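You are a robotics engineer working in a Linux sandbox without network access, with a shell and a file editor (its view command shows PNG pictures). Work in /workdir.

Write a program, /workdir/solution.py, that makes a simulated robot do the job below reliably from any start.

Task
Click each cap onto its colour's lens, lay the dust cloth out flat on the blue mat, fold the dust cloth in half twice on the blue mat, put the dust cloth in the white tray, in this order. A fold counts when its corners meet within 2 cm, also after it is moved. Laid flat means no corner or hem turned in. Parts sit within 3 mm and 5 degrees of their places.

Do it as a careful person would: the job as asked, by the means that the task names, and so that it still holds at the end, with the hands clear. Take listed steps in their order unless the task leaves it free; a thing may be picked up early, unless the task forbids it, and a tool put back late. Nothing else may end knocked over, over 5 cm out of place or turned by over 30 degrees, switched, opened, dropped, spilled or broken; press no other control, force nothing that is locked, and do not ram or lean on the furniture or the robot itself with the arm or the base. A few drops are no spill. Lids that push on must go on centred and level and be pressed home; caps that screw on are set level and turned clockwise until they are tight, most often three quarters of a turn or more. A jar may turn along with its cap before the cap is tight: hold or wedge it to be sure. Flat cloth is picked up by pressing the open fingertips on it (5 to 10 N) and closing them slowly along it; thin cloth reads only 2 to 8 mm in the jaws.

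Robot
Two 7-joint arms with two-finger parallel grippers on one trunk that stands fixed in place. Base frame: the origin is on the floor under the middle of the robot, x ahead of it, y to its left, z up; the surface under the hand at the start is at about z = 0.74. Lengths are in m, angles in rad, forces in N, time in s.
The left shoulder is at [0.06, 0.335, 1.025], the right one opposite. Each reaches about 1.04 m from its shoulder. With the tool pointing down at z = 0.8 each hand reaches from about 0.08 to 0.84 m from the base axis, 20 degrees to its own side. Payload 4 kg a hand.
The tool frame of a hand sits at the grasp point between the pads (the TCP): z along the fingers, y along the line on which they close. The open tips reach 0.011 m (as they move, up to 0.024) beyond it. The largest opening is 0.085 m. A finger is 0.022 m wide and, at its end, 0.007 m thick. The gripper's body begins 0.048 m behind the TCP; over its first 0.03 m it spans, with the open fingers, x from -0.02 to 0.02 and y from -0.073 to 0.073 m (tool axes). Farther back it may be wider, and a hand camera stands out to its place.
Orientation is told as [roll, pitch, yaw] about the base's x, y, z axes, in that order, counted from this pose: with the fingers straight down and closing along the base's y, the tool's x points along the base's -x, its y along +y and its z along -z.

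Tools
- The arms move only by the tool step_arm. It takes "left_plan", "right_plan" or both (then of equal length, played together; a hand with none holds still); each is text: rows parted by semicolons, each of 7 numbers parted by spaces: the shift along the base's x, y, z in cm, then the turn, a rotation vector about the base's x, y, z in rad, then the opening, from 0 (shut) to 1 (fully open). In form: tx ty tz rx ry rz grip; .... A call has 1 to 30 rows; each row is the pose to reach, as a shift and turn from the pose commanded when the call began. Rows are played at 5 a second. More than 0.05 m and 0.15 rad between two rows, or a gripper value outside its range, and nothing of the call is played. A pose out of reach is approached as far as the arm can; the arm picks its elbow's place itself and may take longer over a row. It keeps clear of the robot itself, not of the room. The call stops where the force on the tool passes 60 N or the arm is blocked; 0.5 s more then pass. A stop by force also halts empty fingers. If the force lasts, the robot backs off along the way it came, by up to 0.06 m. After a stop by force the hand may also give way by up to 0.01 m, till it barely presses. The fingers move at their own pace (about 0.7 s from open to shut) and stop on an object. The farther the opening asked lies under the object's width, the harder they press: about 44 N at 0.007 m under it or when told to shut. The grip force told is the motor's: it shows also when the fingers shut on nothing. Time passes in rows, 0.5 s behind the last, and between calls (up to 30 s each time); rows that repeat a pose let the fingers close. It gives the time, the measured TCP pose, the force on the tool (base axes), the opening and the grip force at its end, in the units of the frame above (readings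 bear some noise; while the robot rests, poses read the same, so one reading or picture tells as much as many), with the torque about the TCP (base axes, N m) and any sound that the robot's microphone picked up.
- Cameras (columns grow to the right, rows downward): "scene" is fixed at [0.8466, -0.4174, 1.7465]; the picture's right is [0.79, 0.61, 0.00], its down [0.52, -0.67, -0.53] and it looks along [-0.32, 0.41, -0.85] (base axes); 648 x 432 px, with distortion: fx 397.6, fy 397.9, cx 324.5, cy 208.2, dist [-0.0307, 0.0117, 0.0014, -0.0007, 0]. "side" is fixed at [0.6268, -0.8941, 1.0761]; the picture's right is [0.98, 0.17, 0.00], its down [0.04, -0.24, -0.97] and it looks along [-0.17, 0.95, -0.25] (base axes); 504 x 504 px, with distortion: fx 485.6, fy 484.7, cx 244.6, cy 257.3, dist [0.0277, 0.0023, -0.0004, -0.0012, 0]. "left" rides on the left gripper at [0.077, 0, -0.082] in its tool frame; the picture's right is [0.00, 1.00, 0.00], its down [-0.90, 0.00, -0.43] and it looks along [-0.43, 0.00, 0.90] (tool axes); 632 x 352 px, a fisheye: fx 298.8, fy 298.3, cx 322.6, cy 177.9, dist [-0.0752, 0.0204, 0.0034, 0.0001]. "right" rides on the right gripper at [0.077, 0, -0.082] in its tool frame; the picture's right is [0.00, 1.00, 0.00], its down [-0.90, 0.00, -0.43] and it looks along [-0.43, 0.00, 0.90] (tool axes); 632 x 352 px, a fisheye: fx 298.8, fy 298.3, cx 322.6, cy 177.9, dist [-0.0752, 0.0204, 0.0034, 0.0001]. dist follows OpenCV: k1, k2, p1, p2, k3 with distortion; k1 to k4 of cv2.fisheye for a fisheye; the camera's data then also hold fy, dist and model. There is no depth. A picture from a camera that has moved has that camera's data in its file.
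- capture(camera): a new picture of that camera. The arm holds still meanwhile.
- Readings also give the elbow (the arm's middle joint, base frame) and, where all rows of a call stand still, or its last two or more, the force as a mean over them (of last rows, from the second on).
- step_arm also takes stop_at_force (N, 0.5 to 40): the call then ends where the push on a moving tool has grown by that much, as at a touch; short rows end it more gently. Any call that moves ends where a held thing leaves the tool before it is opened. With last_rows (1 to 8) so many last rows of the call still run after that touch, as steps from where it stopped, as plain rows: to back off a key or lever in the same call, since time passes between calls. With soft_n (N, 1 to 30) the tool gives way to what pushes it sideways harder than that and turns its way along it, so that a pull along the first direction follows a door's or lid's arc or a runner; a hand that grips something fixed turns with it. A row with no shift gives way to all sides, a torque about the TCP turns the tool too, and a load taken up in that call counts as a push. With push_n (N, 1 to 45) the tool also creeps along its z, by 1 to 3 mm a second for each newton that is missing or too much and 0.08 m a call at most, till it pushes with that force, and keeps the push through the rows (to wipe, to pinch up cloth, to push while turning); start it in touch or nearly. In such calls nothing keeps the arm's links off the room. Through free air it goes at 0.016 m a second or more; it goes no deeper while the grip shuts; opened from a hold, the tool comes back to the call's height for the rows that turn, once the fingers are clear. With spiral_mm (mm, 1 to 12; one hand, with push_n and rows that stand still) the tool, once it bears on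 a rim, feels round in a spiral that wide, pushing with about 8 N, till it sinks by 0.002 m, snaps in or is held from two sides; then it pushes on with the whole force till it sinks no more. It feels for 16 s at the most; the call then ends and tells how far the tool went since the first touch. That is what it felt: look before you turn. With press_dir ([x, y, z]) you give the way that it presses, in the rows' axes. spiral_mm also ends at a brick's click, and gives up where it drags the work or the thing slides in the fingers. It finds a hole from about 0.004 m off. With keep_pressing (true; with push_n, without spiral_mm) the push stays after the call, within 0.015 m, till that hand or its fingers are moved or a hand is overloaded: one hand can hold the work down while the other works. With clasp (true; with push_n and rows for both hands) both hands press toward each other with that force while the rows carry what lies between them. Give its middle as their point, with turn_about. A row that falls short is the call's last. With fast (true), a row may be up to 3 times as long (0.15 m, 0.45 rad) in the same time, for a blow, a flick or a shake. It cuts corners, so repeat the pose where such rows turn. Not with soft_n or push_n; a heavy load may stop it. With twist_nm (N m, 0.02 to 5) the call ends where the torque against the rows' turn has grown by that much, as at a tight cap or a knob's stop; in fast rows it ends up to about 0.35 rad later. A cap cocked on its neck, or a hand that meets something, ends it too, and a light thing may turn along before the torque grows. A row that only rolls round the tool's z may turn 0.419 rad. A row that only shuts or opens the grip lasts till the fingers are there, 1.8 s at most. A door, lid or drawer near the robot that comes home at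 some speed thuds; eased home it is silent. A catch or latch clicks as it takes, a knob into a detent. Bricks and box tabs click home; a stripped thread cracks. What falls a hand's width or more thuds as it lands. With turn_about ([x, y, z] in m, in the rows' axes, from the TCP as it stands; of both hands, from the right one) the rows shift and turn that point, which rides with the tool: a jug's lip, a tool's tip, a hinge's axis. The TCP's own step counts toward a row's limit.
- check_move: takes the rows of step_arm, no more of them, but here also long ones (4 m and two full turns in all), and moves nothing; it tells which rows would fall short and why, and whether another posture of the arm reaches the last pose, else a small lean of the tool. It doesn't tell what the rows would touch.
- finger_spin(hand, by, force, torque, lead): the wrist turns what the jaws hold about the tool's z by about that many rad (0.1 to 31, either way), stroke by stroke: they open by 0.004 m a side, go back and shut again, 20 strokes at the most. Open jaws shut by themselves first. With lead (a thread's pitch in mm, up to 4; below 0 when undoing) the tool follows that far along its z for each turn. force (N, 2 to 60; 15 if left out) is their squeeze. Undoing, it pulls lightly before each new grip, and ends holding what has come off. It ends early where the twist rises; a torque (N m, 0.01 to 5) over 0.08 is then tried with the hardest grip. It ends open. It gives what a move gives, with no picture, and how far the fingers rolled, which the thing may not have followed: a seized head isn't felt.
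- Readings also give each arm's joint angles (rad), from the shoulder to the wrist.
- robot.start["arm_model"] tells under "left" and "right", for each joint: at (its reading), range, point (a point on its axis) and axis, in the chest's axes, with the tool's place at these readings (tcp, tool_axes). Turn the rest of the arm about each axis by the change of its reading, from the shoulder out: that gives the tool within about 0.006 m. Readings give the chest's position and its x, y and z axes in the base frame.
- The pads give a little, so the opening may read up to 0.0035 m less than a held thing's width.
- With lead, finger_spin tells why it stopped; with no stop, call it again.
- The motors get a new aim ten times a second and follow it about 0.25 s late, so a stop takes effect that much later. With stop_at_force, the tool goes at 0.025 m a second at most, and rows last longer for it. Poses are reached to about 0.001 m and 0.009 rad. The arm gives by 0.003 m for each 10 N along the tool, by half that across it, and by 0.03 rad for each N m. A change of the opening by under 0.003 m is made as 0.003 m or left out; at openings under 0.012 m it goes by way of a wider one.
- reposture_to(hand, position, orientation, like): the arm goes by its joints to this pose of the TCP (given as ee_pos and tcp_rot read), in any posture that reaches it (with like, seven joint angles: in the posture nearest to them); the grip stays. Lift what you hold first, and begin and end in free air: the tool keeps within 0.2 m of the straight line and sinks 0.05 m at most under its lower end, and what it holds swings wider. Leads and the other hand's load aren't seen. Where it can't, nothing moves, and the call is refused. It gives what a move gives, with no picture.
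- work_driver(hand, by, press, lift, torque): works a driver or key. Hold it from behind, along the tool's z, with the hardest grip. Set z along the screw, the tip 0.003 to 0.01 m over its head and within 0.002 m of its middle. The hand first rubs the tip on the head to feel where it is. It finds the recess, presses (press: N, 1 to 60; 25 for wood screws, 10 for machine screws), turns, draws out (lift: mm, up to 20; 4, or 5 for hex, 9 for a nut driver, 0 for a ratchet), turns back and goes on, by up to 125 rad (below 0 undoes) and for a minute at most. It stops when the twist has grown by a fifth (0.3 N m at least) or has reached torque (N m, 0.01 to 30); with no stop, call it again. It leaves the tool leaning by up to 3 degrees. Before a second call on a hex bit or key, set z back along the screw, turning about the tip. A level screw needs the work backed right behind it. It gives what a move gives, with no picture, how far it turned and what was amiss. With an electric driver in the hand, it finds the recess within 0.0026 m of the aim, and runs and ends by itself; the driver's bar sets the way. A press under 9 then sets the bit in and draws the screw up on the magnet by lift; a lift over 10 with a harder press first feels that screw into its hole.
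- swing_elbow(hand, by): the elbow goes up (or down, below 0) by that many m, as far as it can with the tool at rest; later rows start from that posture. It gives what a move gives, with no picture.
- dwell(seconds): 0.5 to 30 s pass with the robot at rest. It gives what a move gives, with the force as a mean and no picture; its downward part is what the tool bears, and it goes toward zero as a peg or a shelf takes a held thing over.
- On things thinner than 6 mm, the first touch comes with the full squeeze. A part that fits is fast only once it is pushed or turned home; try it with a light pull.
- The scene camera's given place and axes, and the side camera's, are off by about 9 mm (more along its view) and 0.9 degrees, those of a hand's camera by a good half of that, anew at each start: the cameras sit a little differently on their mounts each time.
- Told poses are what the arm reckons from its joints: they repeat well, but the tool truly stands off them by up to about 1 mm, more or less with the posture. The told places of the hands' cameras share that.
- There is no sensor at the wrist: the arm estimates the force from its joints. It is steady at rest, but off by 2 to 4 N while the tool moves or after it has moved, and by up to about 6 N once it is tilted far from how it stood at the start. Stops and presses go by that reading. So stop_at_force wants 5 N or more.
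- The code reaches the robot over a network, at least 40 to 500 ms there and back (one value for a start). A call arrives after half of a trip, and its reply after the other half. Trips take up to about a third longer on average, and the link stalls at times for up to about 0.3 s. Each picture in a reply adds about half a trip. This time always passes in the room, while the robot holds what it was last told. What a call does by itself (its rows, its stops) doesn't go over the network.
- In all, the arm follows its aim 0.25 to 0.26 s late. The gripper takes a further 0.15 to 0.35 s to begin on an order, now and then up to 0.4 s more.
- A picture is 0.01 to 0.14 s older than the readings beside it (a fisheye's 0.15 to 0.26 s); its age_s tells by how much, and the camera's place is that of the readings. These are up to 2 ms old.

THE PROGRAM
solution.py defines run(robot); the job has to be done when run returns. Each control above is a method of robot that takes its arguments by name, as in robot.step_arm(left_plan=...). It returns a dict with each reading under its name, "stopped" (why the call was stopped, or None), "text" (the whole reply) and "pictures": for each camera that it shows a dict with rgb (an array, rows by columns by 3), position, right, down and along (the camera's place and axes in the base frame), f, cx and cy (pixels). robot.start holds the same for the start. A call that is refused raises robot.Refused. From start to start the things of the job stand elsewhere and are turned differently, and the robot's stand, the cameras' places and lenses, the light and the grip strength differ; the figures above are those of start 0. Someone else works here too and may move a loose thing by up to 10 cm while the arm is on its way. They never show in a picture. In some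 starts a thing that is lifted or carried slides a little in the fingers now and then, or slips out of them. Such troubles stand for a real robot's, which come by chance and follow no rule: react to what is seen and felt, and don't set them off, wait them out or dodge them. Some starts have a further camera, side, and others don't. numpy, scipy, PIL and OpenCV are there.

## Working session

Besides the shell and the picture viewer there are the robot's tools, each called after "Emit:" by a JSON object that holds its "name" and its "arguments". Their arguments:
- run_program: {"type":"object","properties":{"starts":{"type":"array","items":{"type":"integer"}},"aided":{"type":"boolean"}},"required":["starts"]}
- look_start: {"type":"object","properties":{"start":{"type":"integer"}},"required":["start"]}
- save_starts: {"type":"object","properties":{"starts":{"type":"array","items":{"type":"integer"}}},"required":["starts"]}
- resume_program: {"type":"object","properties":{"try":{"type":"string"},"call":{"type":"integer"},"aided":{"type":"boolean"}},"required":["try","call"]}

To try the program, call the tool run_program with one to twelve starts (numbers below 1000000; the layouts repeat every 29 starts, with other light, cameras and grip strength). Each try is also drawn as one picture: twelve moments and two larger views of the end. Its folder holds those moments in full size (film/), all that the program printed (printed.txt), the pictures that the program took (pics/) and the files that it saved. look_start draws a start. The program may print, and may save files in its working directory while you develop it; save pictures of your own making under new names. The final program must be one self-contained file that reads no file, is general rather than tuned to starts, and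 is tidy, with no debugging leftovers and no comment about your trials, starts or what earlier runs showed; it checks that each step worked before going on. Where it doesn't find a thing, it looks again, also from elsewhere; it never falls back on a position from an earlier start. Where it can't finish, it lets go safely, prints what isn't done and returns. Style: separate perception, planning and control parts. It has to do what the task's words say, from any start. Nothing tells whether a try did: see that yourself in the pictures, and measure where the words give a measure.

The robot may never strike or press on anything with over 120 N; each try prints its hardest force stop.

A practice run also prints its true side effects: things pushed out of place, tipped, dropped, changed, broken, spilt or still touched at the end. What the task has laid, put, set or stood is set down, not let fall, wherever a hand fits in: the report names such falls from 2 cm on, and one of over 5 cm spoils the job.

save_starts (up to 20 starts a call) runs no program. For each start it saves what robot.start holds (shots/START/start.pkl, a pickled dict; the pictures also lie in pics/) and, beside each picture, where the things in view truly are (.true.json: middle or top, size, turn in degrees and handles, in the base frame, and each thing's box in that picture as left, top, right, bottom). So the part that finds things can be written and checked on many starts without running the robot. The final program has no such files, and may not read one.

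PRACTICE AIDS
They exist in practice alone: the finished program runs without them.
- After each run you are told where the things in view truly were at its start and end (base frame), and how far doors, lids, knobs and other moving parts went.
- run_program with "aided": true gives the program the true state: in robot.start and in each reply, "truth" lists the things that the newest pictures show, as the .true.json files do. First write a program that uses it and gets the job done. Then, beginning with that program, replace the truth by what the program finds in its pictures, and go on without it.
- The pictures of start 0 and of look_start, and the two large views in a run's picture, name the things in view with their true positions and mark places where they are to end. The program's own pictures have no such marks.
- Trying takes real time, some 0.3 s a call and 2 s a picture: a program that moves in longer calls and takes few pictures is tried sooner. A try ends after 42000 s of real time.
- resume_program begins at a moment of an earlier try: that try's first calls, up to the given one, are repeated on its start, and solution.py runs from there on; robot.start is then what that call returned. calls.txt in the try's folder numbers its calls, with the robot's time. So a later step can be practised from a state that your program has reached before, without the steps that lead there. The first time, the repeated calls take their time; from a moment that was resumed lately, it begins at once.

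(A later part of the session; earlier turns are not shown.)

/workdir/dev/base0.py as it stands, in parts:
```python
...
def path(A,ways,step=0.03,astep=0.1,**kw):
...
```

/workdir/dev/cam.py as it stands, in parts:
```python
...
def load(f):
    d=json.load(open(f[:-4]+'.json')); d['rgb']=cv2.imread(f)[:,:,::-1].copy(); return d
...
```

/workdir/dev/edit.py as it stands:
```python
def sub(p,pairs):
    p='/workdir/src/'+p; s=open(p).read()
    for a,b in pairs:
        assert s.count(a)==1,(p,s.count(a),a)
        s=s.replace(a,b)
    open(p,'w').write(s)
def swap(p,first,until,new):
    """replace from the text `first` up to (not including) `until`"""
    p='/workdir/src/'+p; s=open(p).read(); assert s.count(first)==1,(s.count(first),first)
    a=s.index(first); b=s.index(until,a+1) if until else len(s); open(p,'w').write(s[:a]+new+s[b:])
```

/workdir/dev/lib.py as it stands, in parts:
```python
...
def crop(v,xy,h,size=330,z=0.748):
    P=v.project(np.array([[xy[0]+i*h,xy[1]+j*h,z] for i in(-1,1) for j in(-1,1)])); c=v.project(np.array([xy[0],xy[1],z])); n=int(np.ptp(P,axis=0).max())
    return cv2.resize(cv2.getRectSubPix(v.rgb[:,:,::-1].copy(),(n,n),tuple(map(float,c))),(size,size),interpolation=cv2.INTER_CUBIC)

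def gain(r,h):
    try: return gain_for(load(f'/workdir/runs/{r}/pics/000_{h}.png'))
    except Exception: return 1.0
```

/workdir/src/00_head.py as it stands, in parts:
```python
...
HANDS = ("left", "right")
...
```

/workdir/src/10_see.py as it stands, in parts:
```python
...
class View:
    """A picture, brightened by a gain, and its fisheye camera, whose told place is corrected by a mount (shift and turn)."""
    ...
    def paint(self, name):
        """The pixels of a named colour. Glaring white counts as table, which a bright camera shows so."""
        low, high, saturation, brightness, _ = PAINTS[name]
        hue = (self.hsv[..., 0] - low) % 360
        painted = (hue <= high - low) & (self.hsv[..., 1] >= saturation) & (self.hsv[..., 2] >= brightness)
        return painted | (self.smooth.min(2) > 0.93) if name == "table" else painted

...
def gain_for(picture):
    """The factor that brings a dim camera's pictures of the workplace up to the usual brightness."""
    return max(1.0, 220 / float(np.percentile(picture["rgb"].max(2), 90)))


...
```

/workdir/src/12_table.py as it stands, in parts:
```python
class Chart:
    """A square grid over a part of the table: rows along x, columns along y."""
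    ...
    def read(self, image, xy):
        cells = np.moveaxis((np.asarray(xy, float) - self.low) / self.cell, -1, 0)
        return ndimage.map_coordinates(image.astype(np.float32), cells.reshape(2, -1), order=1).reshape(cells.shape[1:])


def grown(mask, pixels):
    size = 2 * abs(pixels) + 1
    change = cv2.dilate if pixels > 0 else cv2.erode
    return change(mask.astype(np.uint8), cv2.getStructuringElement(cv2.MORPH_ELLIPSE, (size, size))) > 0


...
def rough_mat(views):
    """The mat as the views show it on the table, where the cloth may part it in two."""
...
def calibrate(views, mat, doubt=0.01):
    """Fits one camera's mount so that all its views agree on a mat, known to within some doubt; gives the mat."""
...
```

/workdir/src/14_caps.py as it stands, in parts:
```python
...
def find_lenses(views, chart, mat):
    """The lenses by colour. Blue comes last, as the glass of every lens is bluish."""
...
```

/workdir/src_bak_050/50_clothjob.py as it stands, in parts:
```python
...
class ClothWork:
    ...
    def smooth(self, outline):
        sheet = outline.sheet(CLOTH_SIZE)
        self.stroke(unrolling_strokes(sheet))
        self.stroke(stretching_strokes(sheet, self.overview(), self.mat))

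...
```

```bash
cd /workdir && grep -v "# DEV" src/40_capjob.py
```

```text
# ---------------------------------------------------------------------------
# Control: the caps
# ---------------------------------------------------------------------------

DOWNWARD = [0, 0, -1]
CAP_TRIES = 8


class Capping:
    """The right hand puts each cap on its lens."""

    hand = "right"

    def __init__(self, arms, site):
        self.arms, self.mat, self.table_edge = arms, site.mats[self.hand], site.table_edge
        front, side = self.mat.x - self.mat.length / 2, self.mat.y - self.mat.width / 2
        chart = Chart((front - 0.03, side - 0.4), (front + 0.44, side + 0.03), 0.002)
        views = site.views[self.hand][1:]
        self.lenses = find_lenses(views, chart, self.mat)
        if len(self.lenses) < len(CAP_COLOURS):
            site.visit({self.hand: search_poses(self.mat, (front + 0.1, side - 0.05))[:3]})
            self.lenses = {**find_lenses(site.views[self.hand][-3:], chart, self.mat), **self.lenses}
        if not self.lenses:
            raise Trouble("the lenses are not in sight")
        lenses = list(self.lenses.values())
        self.caps = {colour: cap for colour in CAP_COLOURS if (cap := agreed_cap(views, colour, lenses))}
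        self.obstacles = Obstacles(chart, clutter(views, chart) & (chart.xy[..., 0] > front), lenses, self.caps.values())
        self.carry_z = max(lens.top for lens in lenses) + 0.018
        # The middle of the held cap's underside, in the tool frame.
        self.offset = None
        self.failed_yaws = {colour: [] for colour in CAP_COLOURS}
        # The colours whose caps are to be looked for on their lenses.
        self.on_lens = set()

    def cap_all(self):
        """Gives the colours that are left undone. The pop of a cap that comes loose calls for another round."""
        for _ in range(3):
            pops = self.arms.pops
            undone = [colour for colour in CAP_COLOURS if colour not in self.lenses or not self.cap(colour)]
            if self.arms.pops == pops:
                break
        return undone

    def cap(self, colour):
        for _ in range(CAP_TRIES):
            try:
                snaps = self.arms.snaps
                if colour not in self.on_lens:
                    self.pick(colour)
                    self.put_on(colour)
                self.make_fast(colour, snaps)
                return True
            except SETBACKS as trouble:
                print(f"{colour} cap: {trouble}")
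                with suppress(*SETBACKS):
                    self.let_go(colour)
        return False

    def let_go(self, colour):
        if self.arms.holds(self.hand):
            self.put_back(colour)
        self.rise()

    def move(self, pose, **options):
        return self.arms.follow([{self.hand: pose}], **options)

    def set_grip(self, grip):
        self.move(self.arms.pose(self.hand)._replace(grip=grip))

    def look(self):
        return self.arms.look(self.hand)[0]

    def rise(self):
        """Lifts the fingers over the lenses; an arm that has given way to a push needs more than one move for that."""
        height = self.carry_z + TIP_AHEAD + 0.003
        for _ in range(4):
            now = self.arms.pose(self.hand)
            if now.p[2] < height - 0.002:
                self.move(now._replace(p=point(now.p, height)))

    def others(self, colour):
        return [cap for name, cap in self.caps.items() if name != colour]

    def free_spots(self, colour):
        return self.obstacles.free_spots(self.others(colour))

    def merit_for(self, colour):
        clearance = partial(self.obstacles.clearance, caps=self.others(colour))
        return partial(pose_merit, self.hand, clearance=clearance, wound=self.arms.winding(self.hand))

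    def yaw_for(self, colour, pose_at, failed=()):
        return best_yaw(pose_at, self.merit_for(colour), failed)

    def views_from(self, first, later=()):
        """Pictures from some poses; the first ones are taken in the order that rolls the wrist least."""
        for pose in [*sorted(first, key=lambda pose: abs(winding(self.hand, pose) - self.arms.winding(self.hand))), *later]:
            self.arms.travel({self.hand: pose})
            yield self.look()

    def disc_in(self, views, colour):
        disc = find_disc(views, colour, self.lenses[colour].band, self.lenses.values())
        return disc if disc and disc.middle[0] > self.table_edge else None

    def search(self, colour, fallen=True):
        """Looks from above, and from several places, for a cap that is not where it was. One that may have fallen is set right."""
        self.rise()
        near = self.caps.pop(colour).xy if colour in self.caps else self.lenses[colour].xy
        poses = search_poses(self.mat, near)
        for view in self.views_from(poses[:2], poses[2:]):
            self.caps.update({name: found[0] for name in list(self.caps) + [colour] * (not fallen)
                              if (found := find_caps(view, name, self.lenses.values()))})
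            if colour not in self.caps and (disc := self.disc_in([view], colour)):
                self.set_right(colour, disc.middle[:2])
            if colour in self.caps:
                return
        raise Trouble("it is not in sight")

    def set_right(self, colour, xy):
        """Looks at a place from three sides, and turns the cap that is there till it lies on the table, open side down."""
        for _ in range(5):
            disc = self.disc_in(list(self.views_from(examining_poses(self.mat, xy))), colour)
            if disc is None:
                return
            if disc.lies_right:
                self.caps[colour] = Cap(disc.middle[:2], disc.radius)
                return
            if len(self.failed_yaws[colour]) > 4:
                raise Trouble("the fingers do not get at it")
            plan = RightingPlan(self.hand, disc, self.free_spots(colour), self.merit_for(colour), self.failed_yaws[colour])
            if self.turn_over(plan):
                xy, self.failed_yaws[colour] = plan.spot, []
            else:
                xy = disc.middle[:2]
                self.failed_yaws[colour].append(plan.yaw)
        raise Trouble("it does not come to lie right")

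    def turn_over(self, plan):
        """Tells whether the fingers got hold of the cap."""
        self.come_down(plan.take)
        if self.arms.pose(self.hand).p[2] < plan.take.p[2] + 0.005:
            self.clasp(plan.disc.middle)
        held = self.spans(plan.disc.radius)
        if held:
            self.rise()
            self.come_down(plan.leave._replace(grip=0))
        self.set_grip(plan.take.grip)
        self.rise()
        return held

    def come_down(self, pose):
        """Goes over a pose with the fingers upright, so that the wrist rolls freely, and then down to it or to a touch."""
        above = point(pose.p, self.carry_z + TIP_AHEAD + 0.01)
        self.arms.travel({self.hand: Pose(above, tool(azimuth(-pose.R[:, 0])), pose.grip)})
        self.move(pose._replace(p=above))
        self.move(pose, stop_at_force=8)

    def pick(self, colour):
        if colour not in self.caps:
            self.search(colour)
        cap = self.caps[colour]
        grip, middle = cap_grip(cap.radius), point(cap.xy, TABLE_Z)
        yaw = self.yaw_for(colour, lambda yaw: cap_pose(middle, yaw, grip), self.failed_yaws[colour])
        self.arms.travel({self.hand: cap_pose(point(cap.xy, self.carry_z), yaw, grip)})
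        if not self.grasp(colour, middle, yaw):
            self.search(colour, fallen=bool(self.failed_yaws[colour]))
            if np.linalg.norm(self.caps[colour].xy - cap.xy) < 0.005:
                self.failed_yaws[colour].append(yaw)
            raise Trouble("it was not between the fingers")
        self.rise()

    def grasp(self, colour, middle, yaw):
        """Lowers the open fingers round a cap and shuts them if it is still there; tells whether they have it."""
        cap = self.caps[colour]
        down = cap_pose(middle, yaw, 2 * cap.radius / FULL_OPENING)._replace(grip=cap_grip(cap.radius))
        self.move(down._replace(p=down.p + 0.025 * UP))
        self.move(down, stop_at_force=8)
        middle = middle + max(0, self.arms.pose(self.hand).p[2] - down.p[2] - 0.001) * UP
        there = cap_near(self.look(), colour, middle, cap.radius)
        if there is None or np.linalg.norm(there - middle) > 0.005:
            return False
        self.clasp(middle)
        there = cap_near(self.look(), colour, middle, cap.radius)
        if there is None or not self.spans(cap.radius):
            self.set_grip(down.grip)
            return False
        self.note_offset(there)
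        return True

    def spans(self, radius):
        return abs(self.arms.width(self.hand) - 2 * radius) < 0.004

    def note_offset(self, middle):
        pose = self.arms.pose(self.hand)
        self.offset = (middle - pose.p) @ pose.R

    def clasp(self, middle):
        self.note_offset(middle)
        self.set_grip(0)

    def held_at(self, middle, R):
        return Pose(middle - R @ self.offset, R, 0)

    def put_on(self, colour):
        """Carries the held cap to its lens and lets go of it there."""
        lens, cap = self.lenses[colour], self.caps[colour]
        grip = cap_grip(cap.radius)
        R = tool(self.yaw_for(colour, lambda yaw: cap_pose(point(lens.xy, lens.top + 0.015), yaw, grip)), CAP_TILT)
        above = point(lens.xy, self.carry_z)
        self.arms.travel({self.hand: self.held_at(above, R)})
        there = cap_near(self.look(), colour, above, cap.radius)
        if not self.arms.holds(self.hand):
            print(f"{colour} cap: it left the fingers on the way")
        elif there is None or np.linalg.norm(there - above) > 0.0035:
            raise Trouble("it has slid in the fingers")
        else:
            self.seat(lens, R)
        self.set_grip(grip)
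        self.on_lens.add(colour)

    def seat(self, lens, R):
        """Feels for the barrel with the held cap, till the cap has sunk over it or has left the fingers."""
        for _ in range(2):
            self.move(self.held_at(point(lens.xy, lens.top + 0.003), R))
            if self.arms.holds(self.hand):
                self.arms.play({self.hand: [self.arms.pose(self.hand)] * 12}, push_n=14, press_dir=DOWNWARD, spiral_mm=5)
            depth = lens.top - (self.arms.pose(self.hand).p + R @ self.offset)[2]
            if depth > 0.005 or not self.arms.holds(self.hand):
                return
        raise Trouble("it did not find its seat")

    def look_at_seat(self, colour):
        lens = self.lenses[colour]
        above = partial(cap_pose, point(lens.xy, self.carry_z + 0.005), grip=cap_grip(lens.band))
        self.rise()
        self.arms.travel({self.hand: above(self.yaw_for(colour, above))})
        return cap_seat(self.look(), lens)

    def make_fast(self, colour, snaps):
        """Checks that a cap sits on its lens, and presses it home unless the count of snaps shows that it is."""
        seat = self.look_at_seat(colour)
        if seat != "bare" and self.arms.snaps == snaps:
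            self.press_home(colour)
            seat = self.look_at_seat(colour)
        if seat == "bare":
            self.on_lens.remove(colour)
            self.search(colour)
            raise Trouble("it is not on its lens")
        if seat == "proud" and self.arms.snaps == snaps:
            self.take_off(colour)
            raise Trouble("it sat askew")
        self.caps.pop(colour, None)

    def put_back(self, colour):
        """Sets the held cap down where it lay, or on a free spot, which levels it again."""
        self.rise()
        cap = self.caps.setdefault(colour, Cap(self.free_spots(colour)[0], self.lenses[colour].band))
        middle, grip = point(cap.xy, TABLE_Z), cap_grip(cap.radius)
        R = tool(self.yaw_for(colour, lambda yaw: cap_pose(middle, yaw, grip)), CAP_TILT)
        self.arms.travel({self.hand: self.held_at(point(middle, self.carry_z), R)})
        self.move(self.held_at(middle + 0.025 * UP, R))
        self.move(self.held_at(middle - 0.004 * UP, R), stop_at_force=8)
        self.set_grip(grip)
        self.search(colour)

    def take_off(self, colour):
        """Lifts a cap that sits askew off its lens, with no more than a light pull, and sets it down."""
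        lens = self.lenses[colour]
        middle, grip = point(lens.xy, lens.shoulder + 0.004), cap_grip(lens.band)
        pose = cap_pose(middle, self.yaw_for(colour, lambda yaw: cap_pose(middle + 0.025 * UP, yaw, grip)), grip)
        self.come_down(pose)
        self.clasp(middle)
        if self.spans(lens.band):
            self.move(self.held_at(middle + 0.015 * UP, pose.R), stop_at_force=12)
        if self.arms.pose(self.hand).p[2] < pose.p[2] + 0.012:
            self.set_grip(grip)
            raise Trouble("it sits askew and does not come off")
        self.on_lens.remove(colour)
        self.put_back(colour)

    def press_home(self, colour):
        """Presses on a cap with the shut fingertips, harder each time, till it snaps."""
        lens, snaps = self.lenses[colour], self.arms.snaps
        top = point(lens.xy, lens.shoulder + CAP_HEIGHT + 0.002)
        yaw = self.yaw_for(colour, lambda yaw: pressing_pose(top + 0.015 * UP, yaw))
        self.set_grip(0)
        self.arms.travel({self.hand: pressing_pose(top + 0.015 * UP, yaw)})
        self.move(pressing_pose(top - 0.01 * UP, yaw), stop_at_force=8)
        self.arms.play({self.hand: [self.arms.pose(self.hand)] * 10}, push_n=45, press_dir=DOWNWARD, keep_pressing=True)
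        if self.arms.snaps == snaps:
            now = self.arms.pose(self.hand)
            with suppress(Trouble):
                self.move(now._replace(p=now.p - 0.0035 * UP), step=0.001)
```

```bash
cd /workdir && grep -v "# DEV" src/14_caps.py; python3 - <<'EOF'
import glob,json
print(' '.join('%s:%s'%(f.split('/')[-1][:3],','.join('%.0f'%(100*x) for x in json.load(open(f))['position'])) for f in sorted(glob.glob('/workdir/runs/213_start1082/pics/*_right.json'))[:62]))
EOF
```

```text
# ---------------------------------------------------------------------------
# Perception: caps and lenses
# ---------------------------------------------------------------------------

CAP_HEIGHT = 0.012
EDGE_SHADE = 0.001
Cap = namedtuple("Cap", "xy radius")


def off_cylinder(view, rays, xy, radius, bottom, top):
    """How far rays pass outside an upright cylinder; below 0 where they hit it."""
    first, last = view.on_level(rays, top), view.on_level(rays, bottom)
    way = last - first
    share = (((xy - first) * way).sum(1) / np.maximum((way * way).sum(1), 1e-12)).clip(0, 1)
    return np.linalg.norm(first + share[:, None] * way - xy, axis=1) - radius


def share_round(offsets):
    """The share of a full turn round a middle in which some offsets from it lie."""
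    sectors = np.bincount((np.arctan2(*offsets.T) % (2 * np.pi) * 12 / np.pi).astype(int), minlength=24)
    return np.mean(sectors >= 2)


def fit_cap(view, pixels, middle, radius, play):
    """The cap at a known level whose outline some edge pixels follow, and how much of it they cover."""
    rays = view.bearings(pixels)

    def errors(guess):
        return off_cylinder(view, rays, guess[:2], guess[2], middle[2], middle[2] + CAP_HEIGHT)

    found = fit(errors, [*middle[:2], radius], [0.01, 0.01, play], narrowing(0.008, 0.0008, 8))
    on_outline = view.on_level(rays[np.abs(errors(found)) < 0.001], middle[2] + CAP_HEIGHT / 2) - found[:2]
    return Cap(found[:2], found[2] + EDGE_SHADE), share_round(on_outline)


def cap_rims(view, colour, lenses):
    """The edge pixels of each cap-sized thing of a colour, without those that lie on a lens."""
    pixels = view.edges(colour)
    for patch in patches(view.paint(colour), 60):
        patch = ndimage.binary_fill_holes(patch)
        rim = pixels[within(grown(patch, 3) & ~grown(patch, -3), pixels)]
        rim = rim[np.min([lens.off_parts(view, view.bearings(rim)) for lens in lenses], axis=(0, 1)) > 0.002]
        if len(rim) >= 30 and 0.02 < np.ptp(view.on_level(view.bearings(rim), TABLE_Z + CAP_HEIGHT), axis=0).max() < 0.075:
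            yield rim


def find_caps(view, colour, lenses):
    """The round, cap-sized things of a colour that lie on the table, the roundest first."""
    found = []
    for rim in cap_rims(view, colour, lenses):
        outline = view.on_level(view.bearings(rim), TABLE_Z + CAP_HEIGHT)
        cap, covered = fit_cap(view, rim, point(outline.mean(0), TABLE_Z), 0.018, 0.01)
        if 0.012 < cap.radius < 0.025 and covered > 0.6:
            found.append((-covered, len(found), cap))
    return [cap for _, _, cap in sorted(found)]


def cap_near(view, colour, middle, radius):
    """Where a cap is that should have the middle of its underside near a point, or None."""
    def near(pixels, margin):
        rays = view.bearings(pixels)
        return pixels[off_cylinder(view, rays, middle[:2], radius, middle[2], middle[2] + CAP_HEIGHT) < margin]

    painted = near(np.argwhere(view.paint(colour))[:, ::-1], 0)
    rim = near(view.edges(colour), 0.01)
    if len(painted) < 200 or len(rim) < 60:
        return None
    cap, covered = fit_cap(view, rim, middle, radius - EDGE_SHADE, 0.0003)
    return point(cap.xy, middle[2]) if covered > 0.35 else None


def clutter(views, chart):
    """Where none of the views shows bare table."""
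    bare = np.zeros(chart.xy.shape[:2], bool)
    for view in views:
        seen = chart.draw(view, view.smooth, TABLE_Z)
        tint = seen / np.maximum(seen.sum(2, keepdims=True), 1e-6)
        likely = chart.draw(view, view.paint("table"), TABLE_Z) > 0.99
        if likely.sum() > 500:
            bare |= likely & (np.linalg.norm(tint - np.median(tint[likely], axis=0), axis=2) < 0.035)
    return grown(grown(~bare, -1), 1)


class Lens(namedtuple("Lens", "x y shoulder band barrel band_height barrel_height")):
    """A coloured band, whose top is the shoulder, with the narrower dark barrel standing on it."""

    @property
    def xy(self):
        return np.array([self.x, self.y])

    @property
    def top(self):
        return self.shoulder + self.barrel_height

    def off_parts(self, view, rays):
        return (off_cylinder(view, rays, self.xy, self.band, self.shoulder - self.band_height, self.shoulder),
                off_cylinder(view, rays, self.xy, self.barrel, self.shoulder, self.top))


def rough_lens(views, colour, chart, allowed):
    """The ring of a colour, dark within and bare without, on which the views agree best."""
    masks = [np.dstack([painted, (view.brightness < np.where(painted, 0.55, 0.7)) & ~table, table])
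             for view in views for painted, table in [(view.paint(colour), view.paint("table"))]]
    offset = np.hypot(*np.mgrid[-16:17, -16:17]) * chart.cell
    best = (0.03, None)
    for z in np.arange(TABLE_Z + 0.02, TABLE_Z + 0.07, 0.005):
        coloured, dark, bare = cv2.split(np.mean([chart.draw(view, mask, z) for view, mask in zip(views, masks)], 0))
        for radius in (0.012, 0.014, 0.016, 0.018, 0.02, 0.022):
            ring, disc, beyond = (np.float32(part) / part.sum() for part in (
                np.abs(offset - radius) < 0.002, offset < radius - 0.003, np.abs(offset - radius - 0.006) < 0.002))
            score = (cv2.filter2D(coloured, -1, ring) * cv2.filter2D(dark, -1, disc) ** 2
                     * cv2.filter2D(bare, -1, beyond) * allowed)
            if score.max() > best[0]:
                xy = chart.place(np.unravel_index(score.argmax(), score.shape))
                best = (score.max(), Lens(*xy, z, radius + 0.002, radius - 0.002, 0.006, 0.01))
    return best[1]


def fit_lens(views, colour, lens, spread):
    """The lens whose band and barrel match the edges of its colour."""
    for inward, loose in ((0.004, 0.004), (0.001, 0.0015)):
        borders = []
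        for view in views:
            pixels = view.edges(colour)
            rays = view.bearings(pixels[within(grown(view.paint(colour), 2), pixels)])
            band, barrel = lens.off_parts(view, rays)
            borders.append(rays[(band < inward + 0.002) & (barrel > -inward)])

        def errors(guess):
            band, barrel = np.hstack([Lens(*guess).off_parts(view, rays) for view, rays in zip(views, borders)])
            return np.where(np.abs(band) < np.abs(barrel), band, barrel)

        lens = Lens(*fit(errors, lens, spread, narrowing(loose, 0.001, 8)))
    return lens


def find_lenses(views, chart, mat):
    """The lenses by colour. Blue comes last, as the glass of every lens is bluish."""
    found = {}
    allowed = mat.outside(chart.xy) > 0.015
    for colour in CAP_COLOURS:
        lens = rough_lens(views, colour, chart, allowed)
        if lens:
            found[colour] = fit_lens(views, colour, lens, [0.004, 0.004, 0.008, 0.003, 0.003, 0.001, 0.001])
            allowed &= np.linalg.norm(chart.xy - lens.xy, axis=2) > 0.035
    return found


def agreed_cap(views, colour, lenses):
    """The cap that most of the views show at one place; of equals, the one seen last."""
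    sightings = [cap for view in views[::-1] for cap in find_caps(view, colour, lenses)]
    if not sightings:
        return None
    alike = max(([other for other in sightings if np.linalg.norm(other.xy - cap.xy) < 0.008] for cap in sightings), key=len)
    return Cap(np.median([cap.xy for cap in alike], 0), np.median([cap.radius for cap in alike]))


def cap_seat(view, lens):
    """Whether a lens, seen from near by and aslant, is "bare" or has its cap "proud" or "home": how much of its dark barrel shows."""
    facing = azimuth(view.frame()[0][:2] - lens.xy)

    def light(radius, heights):
        sides = lens.xy + radius * heading(facing + np.linspace(-0.8, 0.8, 7)).T
        return np.array([within(view.brightness, view.project([point(side, lens.shoulder + z) for side in sides])) for z in heights])

    band = np.median(light(lens.band, [-0.002]))
    barrel = np.median(light(lens.barrel, np.linspace(0.004, lens.barrel_height, 4)), axis=1)
    joint = ndimage.uniform_filter1d(light(lens.band, np.arange(-0.002, 0.009, 0.0005)), 3, axis=0)
    if barrel.min() < 0.65 * band:
        return "bare"
    return "home" if np.all(joint.min(0) > 0.5 * joint.max(0)) else "proud"
000:39,-42,114 004:63,-42,100 009:72,-34,107 014:64,-34,99 018:55,-33,107 022:55,-28,106 026:72,-41,106 029:55,-44,106 035:54,-50,83 039:54,-50,83 044:58,-31,90 052:58,-31,90 058:73,-39,82 062:73,-39,83 067:63,-30,89 078:63,-31,90 088:64,-31,90 094:66,-52,82 098:66,-52,82 102:72,-46,89 119:65,-50,106 123:65,-34,106 126:73,-36,96 130:55,-35,96 133:66,-55,96 137:72,-41,106 140:73,-36,96 143:66,-55,96 147:56,-35,96 150:55,-53,106 153:60,-13,106 157:65,-29,106 160:69,-59,96 163:47,-58,96 167:58,-78,96 171:65,-45,106 174:72,-41,106 177:73,-36,96 180:66,-55,96 184:56,-35,96 187:55,-53,106 190:60,-13,106 194:65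,-29,106 197:65,-45,106 200:72,-41,106 203:73,-36,96 207:66,-55,96 210:56,-35,96 214:55,-53,106 217:60,-13,106 220:65,-29,106 223:65,-45,106 227:72,-41,106 230:73,-36,96 233:66,-55,96 236:56,-35,96 240:55,-53,106 243:60,-13,106 246:65,-29,106 249:65,-45,106 253:72,-41,106 256:73,-36,96
```

```bash
cd /workdir && cat > dev/k1.py <<'EOF'
exec(open('/workdir/dev/lib.py').read())
def survey(name):
    r='/workdir/runs/'+name
    fs={h:sorted(glob.glob(r+'/pics/[0-9][0-9][0-9]_%s.png'%h)) for h in HANDS}; g={h:gain(name,h) for h in HANDS}; m={h:np.zeros(6) for h in HANDS}
    V={h:[View(load(f),m[h],g[h]) for f in fs[h][:5]] for h in HANDS}
    mat=calibrate(V['right'],rough_mat([V[h][0] for h in HANDS]))
    front,side=mat.x-mat.length/2,mat.y-mat.width/2
    return V['right'][1:],Chart((front-0.03,side-0.4),(front+0.44,side+0.03),0.002),mat,[View(load(f),m['right'],g['right']) for f in fs['right'][5:8]]
if __name__=='__main__':
    ims=[]
    for name in ('213_start1082','211_start1053'):
        v,chart,mat,more=survey(name)
        for vs in (v,more)[:1+('1082' in name)]:
            L=find_lenses(vs,chart,mat); print(name,{c:(1000*np.array(l)).round(1).tolist() for c,l in L.items()})
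        ims+=[crop(x,(0.64,-0.39),0.075,390) for x in v]
    cv2.imwrite('/tmp/m.png',np.vstack([np.hstack(ims[:4]),np.hstack(ims[4:])]))
EOF
python3 dev/k1.py; grep -v "# DEV" src/10_see.py | sed -n 1,75p
```

```text
213_start1082 {'purple': [503.5, -370.1, 769.1, 14.1, 9.6, 6.5, 10.0], 'red': [555.6, -370.1, 775.5, 16.1, 11.7, 6.0, 9.5], 'yellow': [671.0, -370.0, 764.3, 22.1, 17.2, 6.0, 10.0], 'blue': [734.4, -370.2, 780.7, 22.0, 18.1, 6.0, 10.0]}
213_start1082 {'purple': [504.1, -370.2, 770.5, 14.3, 9.8, 6.3, 10.0], 'red': [556.1, -370.2, 775.7, 16.1, 11.7, 6.0, 9.7], 'yellow': [671.7, -372.5, 766.3, 26.3, 18.8, 6.0, 10.0], 'blue': [736.5, -370.1, 778.6, 23.0, 18.2, 6.0, 10.0]}
211_start1053 {'purple': [502.7, -369.2, 768.4, 14.1, 9.4, 6.3, 9.9], 'red': [554.9, -369.2, 775.5, 16.1, 11.5, 5.8, 9.5], 'yellow': [611.0, -369.2, 783.1, 18.3, 13.4, 5.8, 9.2], 'green': [670.1, -369.1, 771.6, 20.0, 15.8, 6.1, 9.8], 'blue': [733.7, -369.2, 778.9, 22.0, 17.9, 6.2, 10.0]}

# ---------------------------------------------------------------------------
# Perception: cameras
# ---------------------------------------------------------------------------

# Hue range in degrees, least saturation, least brightness, and the RGB weights that bring it out.
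PAINTS = {
    "purple": (250, 310, 0.16, 0.2, (0, -1, 1)),
    "red": (340, 372, 0.25, 0.25, (1, -1.3, 0.3)),
    "yellow": (43, 72, 0.36, 0.4, (0, 1, -1)),
    "green": (100, 170, 0.18, 0.15, (-1, 1, 0)),
    "blue": (205, 235, 0.44, 0.3, (-1, 0, 1)),
    "mat": (178, 245, 0.14, 0.15, (-1, 0, 1)),
    "table": (26, 100, 0.03, 0.42, (1, 0, -1)),
    "cloth": (-10, 48, 0.46, 0.2, (1, -0.2, -0.8)),
    "warm": (-25, 62, 0.18, 0.2, (1, -0.2, -0.8)),
}
CAP_COLOURS = ("purple", "red", "yellow", "green", "blue")


class View:
    """A picture, brightened by a gain, and its fisheye camera, whose told place is corrected by a mount (shift and turn)."""

    def __init__(self, picture, mount, gain):
        self.smooth = cv2.GaussianBlur(np.minimum(np.float32(picture["rgb"]) * (gain / 255), 1), (0, 0), 0.6)
        self.hsv = cv2.cvtColor(self.smooth, cv2.COLOR_RGB2HSV)
        self.mount = mount
        self.told_place = np.array(picture["position"], float)
        self.told_axes = Rotation.from_matrix(np.array([picture[k] for k in ("right", "down", "along")]).T).as_matrix()
        self.focal = np.array([picture["f"], picture["fy"]])
        self.middle = np.array([picture["cx"], picture["cy"]])
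        self.matrix = np.array([[self.focal[0], 0, self.middle[0]], [0, self.focal[1], self.middle[1]], [0, 0, 1]])
        self.dist = np.array(picture["dist"], float)
        value = self.hsv[..., 2]
        self.brightness = value / np.percentile(np.append(value[self.paint("table")], 0.6), 60)

    def frame(self, mount=None):
        mount = self.mount if mount is None else mount
        return self.told_place + self.told_axes @ mount[:3], self.told_axes @ turn(mount[3:])

    def bearings(self, pixels):
        """Unit rays through pixels, in the camera's own axes."""
        if not len(pixels):
            return np.zeros((0, 3))
        flat = cv2.fisheye.undistortPoints(np.asarray(pixels, float).reshape(-1, 1, 2), self.matrix, self.dist).reshape(-1, 2)
        rays = np.column_stack([flat, np.ones(len(flat))])
        return rays / np.linalg.norm(rays, axis=1, keepdims=True)

    def on_level(self, bearings, z, mount=None):
        """Where rays meet the level z."""
        place, axes = self.frame(mount)
        rays = bearings @ axes.T
        return place[:2] + rays[:, :2] * ((z - place[2]) / np.minimum(rays[:, 2:], -0.02))

    def project(self, points):
        place, axes = self.frame()
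        x, y, z = np.moveaxis((np.asarray(points, float) - place) @ axes, -1, 0)
        radius = np.maximum(np.hypot(x, y), 1e-9)
        angle = np.minimum(np.arctan2(radius, z), 1.5)
        scale = angle * np.polyval([*self.dist[::-1], 1], angle ** 2) / radius
        return np.stack([x * scale, y * scale], -1) * self.focal + self.middle

    def paint(self, name):
        """The pixels of a named colour. Glaring white counts as table, which a bright camera shows so."""
        low, high, saturation, brightness, _ = PAINTS[name]
        hue = (self.hsv[..., 0] - low) % 360
        painted = (hue <= high - low) & (self.hsv[..., 1] >= saturation) & (self.hsv[..., 2] >= brightness)
        return painted | (self.smooth.min(2) > 0.93) if name == "table" else painted

    def edges(self, name):
        """The edges of a named colour, to a fraction of a pixel."""
        return edges(self.smooth @ np.float32(PAINTS[name][4]))


def gain_for(picture):
```

View /tmp/m.png

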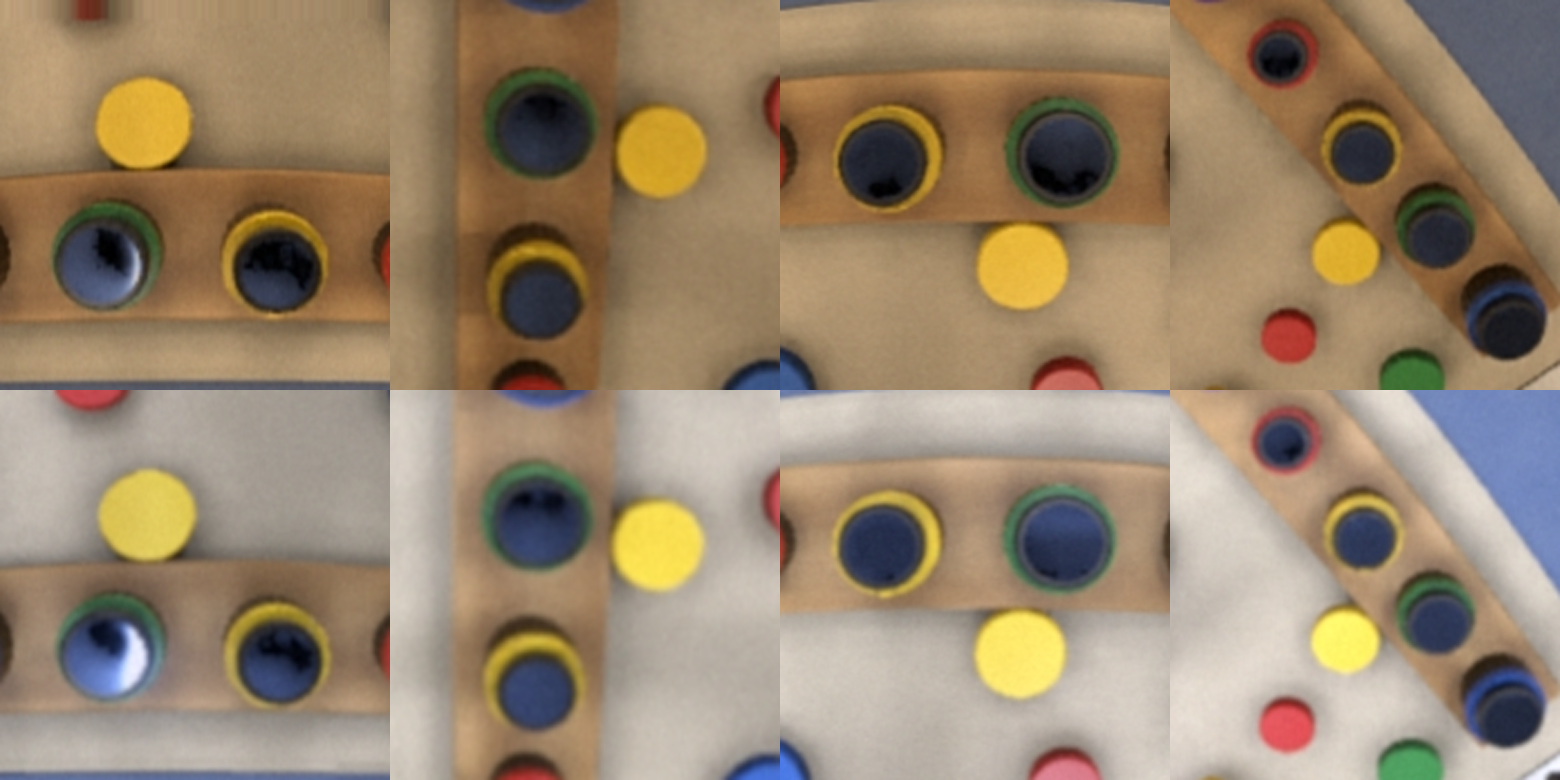

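```bash
cd /workdir && grep -A6 "^def gain_for" src/10_see.py; grep -n "gain" src/[1-6]*.py | grep -v "10_see" | cut -c1-150; cat > dev/w1.py <<'EOF'
exec(open('/workdir/dev/lib.py').read())
import os,re
D={}
for d in sorted(glob.glob('/workdir/shots/*/pics'))+sorted(glob.glob('/workdir/runs/*_start*/pics')):
    n=int(re.findall(r'(\d+)/pics',d)[0])
    if os.path.exists(d+'/000_right.png') and os.path.exists(d+'/000_left.png') and os.path.exists(d+'/000_scene.png'): D.setdefault(n,d)
pickle.dump(D,open('/tmp/D.pkl','wb')); print(len(D)); rows=[]
for n,d in D.items():
    for h in HANDS:
        p=load(d+'/000_%s.png'%h); v=View(p,np.zeros(6),1.0); s=v.smooth; row=[n,h=='right']
        for mask in (grown(v.paint('mat'),-3),grown(v.paint('table')&(v.hsv[...,1]<0.45)&(s.max(2)<0.97),-3),grown(v.paint('cloth'),-3)):
            c=np.log(np.maximum(np.median(s[mask],0),1e-3)) if mask.sum()>200 else np.full(3,np.nan); row+=[c[0]-c[1],c[2]-c[1],mask.sum()/1000]
        rows.append(row)
R=np.array(rows,float); np.save('/tmp/cast.npy',R); np.set_printoptions(precision=3,suppress=True,linewidth=150)
print('mat rg bg n | table | cloth'); print(np.nanpercentile(R[:,2:],[0,1,5,50,95,99,100],axis=0)); print(R[np.isin(R[:,0],[1082,1053])])
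ok=np.isfinite(R).all(1); print('corr',[np.corrcoef(R[ok,a],R[ok,b])[0,1].round(2) for a,b in((2,5),(3,6),(2,8),(3,9))],'std',R[ok][:,[2,3,5,6,8,9]].std(0),'resid',(R[ok][:,[5,6,8,9]]-R[ok][:,[2,3,2,3]]).std(0))
EOF
python3 dev/w1.py 2>&1 | tail -20
```

```text
def gain_for(picture):
    """The factor that brings a dim camera's pictures of the workplace up to the usual brightness."""
    return max(1.0, 220 / float(np.percentile(picture["rgb"].max(2), 90)))


def edges(level, contrast=0.08):
    """Where an image passes the middle between its highs and lows nearby."""
src/16_cloth.py:42:    A slanting pleat draws the edge in on one side of the fingers, and would shift one half of the cloth against the other.
src/30_arms.py:19:        self.gains = {hand: gain_for(robot.start["pictures"][hand]) for hand in HANDS}
src/30_arms.py:128:        return View(reading["pictures"][hand], self.mounts[hand], self.gains[hand])
src/40_capjob.py:264:        """Sets the held cap down where it lay, or on a free spot, which levels it again."""
src/50_clothjob.py:34:                    self.fold_again(self.fold_once(*self.lay_flat()))
src/50_clothjob.py:275:    def fold_again(self, half):
194
mat rg bg n | table | cloth
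[[ -0.234   0.071   0.046  -0.022  -0.275   8.058   0.263  -0.758   1.726]
 [ -0.215   0.166  14.697   0.008  -0.2    28.354   0.465  -0.72    2.194]
 [ -0.199   0.185  18.154   0.025  -0.181  60.153   0.492  -0.691   3.966]
 [ -0.148   0.226  29.653   0.07   -0.137  97.218   0.538  -0.579   8.837]
 [ -0.1     0.268  53.806   0.113  -0.099 111.673   0.582  -0.469  13.92 ]
 [ -0.081   0.303  58.883   0.136  -0.076 114.347   0.6    -0.428  16.811]
 [ -0.045   0.332  65.463   0.25   -0.049 117.752   0.607  -0.41   18.058]]
[[1053.       0.      -0.146    0.235   29.8      0.067   -0.109   97.64     0.516   -0.559    3.999]
 [1053.       1.      -0.169    0.332   24.314    0.038   -0.049   38.936    0.503   -0.41     7.444]
 [1082.       0.      -0.155    0.207   43.75     0.063   -0.152   71.712    0.565   -0.696   12.289]
 [1082.       1.      -0.045    0.141   10.551    0.172   -0.247  106.226    0.583   -0.689   14.829]]
corr [np.float64(0.99), np.float64(0.8), np.float64(0.51), np.float64(0.49)] std [0.03  0.028 0.027 0.026 0.031 0.066] resid [0.005 0.017 0.03  0.058]
```

```bash
cd /workdir && cat > dev/e2.py <<'EOF'
import sys; sys.path.insert(0,'dev')
from edit import sub
sub('10_see.py',[('''    """The factor that brings a dim camera's pictures of the workplace up to the usual brightness."""
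    return max(1.0, 220 / float(np.percentile(picture["rgb"].max(2), 90)))
''','''    """The factors for red, green and blue that undo a camera's dimness and colour cast. Most of what is light is the table."""
    pixels = np.maximum(np.float32(picture["rgb"]).reshape(-1, 3), 1)
    unclipped = pixels[pixels.max(1) < 247]
    light = unclipped[unclipped.min(1) >= np.percentile(unclipped.min(1), 65)]
    tints = np.log(light / light[:, 1:2])
    tint = np.median(tints, 0)
    for _ in range(3):
        distances = np.abs(tints - tint).max(1)
        tint = np.median(tints[distances <= np.percentile(distances, 70)], 0)
    cast = tint - TABLE_TINT
    balance = np.exp(cast.clip(-TINT_PLAY, TINT_PLAY) - cast)
    return np.float32(balance * max(1 / balance.min(), 220 / np.percentile((pixels * balance).max(1), 90)))
'''),('''CAP_COLOURS = ("purple", "red", "yellow", "green", "blue")
''','''CAP_COLOURS = ("purple", "red", "yellow", "green", "blue")
# The table's red, green and blue as logarithms of their ratios to its green.
TABLE_TINT = np.array([0.07, 0, -0.137])
TINT_PLAY = 0.025
'''),('''A picture, brightened by a gain,''','''A picture, corrected by a gain,''')])
EOF
python3 dev/e2.py; cat > dev/w2.py <<'EOF'
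exec(open('/workdir/dev/lib.py').read())
D=pickle.load(open('/tmp/D.pkl','rb')); R=np.load('/tmp/cast.npy'); out=[]; k=0
for n,d in D.items():
    for h in HANDS:
        p=load(d+'/000_%s.png'%h); TINT_PLAY=0; g0=np.log(gain_for(p)); TINT_PLAY=0.025; g=gain_for(p); v=View(p,np.zeros(6),g)
        old=max(1.0,220/float(np.percentile(p['rgb'].max(2),90)))
        m=grown(v.paint('mat'),-3); c=np.log(np.median(v.smooth[m],0))
        out.append([n,h=='right',g0[1]-g0[0],g0[1]-g0[2],R[k,2]+0.148,R[k,3]-0.226,c[0]-c[1]+0.148,c[2]-c[1]-0.226,m.sum()/1000,old,*g]); k+=1
O=np.array(out); np.set_printoptions(precision=3,suppress=True,linewidth=170)
print('est rg bg | mat before | mat after | n | old gain | gain'); print(np.nanpercentile(O[:,2:],[0,1,5,50,95,99,100],axis=0))
print('resid',np.nanpercentile(O[:,2:4]-O[:,4:6],[0,1,50,99,100],axis=0).T)
print(O[np.argsort(-np.abs(O[:,2:4]).max(1))[:8]])
EOF
python3 dev/w2.py
```

```text
est rg bg | mat before | mat after | n | old gain | gain
[[-0.21  -0.125 -0.086 -0.155 -0.035 -0.157  0.     1.     1.     1.     1.   ]
 [-0.071 -0.079 -0.067 -0.06  -0.03  -0.046 15.649  1.     1.     1.     1.   ]
 [-0.052 -0.052 -0.051 -0.041 -0.026 -0.034 18.091  1.     1.     1.     1.   ]
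 [-0.005 -0.009 -0.     0.     0.     0.005 29.596  1.     1.007  1.008  1.009]
 [ 0.038  0.039  0.048  0.042  0.036  0.04  53.732  1.134  1.138  1.139  1.151]
 [ 0.06   0.063  0.067  0.077  0.041  0.059 58.857  1.215  1.232  1.217  1.247]
 [ 0.206  0.337  0.103  0.106  0.047  0.068 64.851  1.606  1.644  1.585  1.585]]
resid [[-0.209 -0.023 -0.005  0.004  0.01 ]
 [-0.046 -0.043 -0.008  0.027  0.351]]
[[ 209.       0.      -0.21     0.337   -0.001   -0.013      nan      nan    0.       1.       1.644    1.366    1.   ]
 [  35.       0.       0.206   -0.11       nan      nan    0.041   -0.027   28.191    1.       1.       1.199    1.305]
 [1082.       1.       0.099   -0.125    0.103   -0.085    0.036    0.01    22.302    1.122    1.122    1.208    1.336]
 [   5.       0.      -0.102    0.058   -0.086    0.043   -0.011    0.009   44.705    1.       1.116    1.034    1.   ]
 [1053.       1.      -0.033    0.096   -0.021    0.106   -0.013    0.035   23.449    1.       1.082    1.074    1.   ]
 [  11.       1.      -0.084    0.005   -0.082    0.035   -0.023    0.035   18.051    1.048    1.068    1.006    1.006]
 [ 219.       1.       0.019   -0.083    0.034   -0.063    0.034   -0.005   26.265    1.       1.       1.       1.059]
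 [1073.       1.      -0.045    0.082   -0.041    0.103   -0.022    0.046   22.386    1.       1.081    1.059    1.   ]]
numpy/_core/fromnumeric.py:3860: RuntimeWarning: Mean of empty slice.
  return _methods._mean(a, axis=axis, dtype=dtype,
numpy/_core/_methods.py:136: RuntimeWarning: invalid value encountered in divide
  ret = um.true_divide(
```

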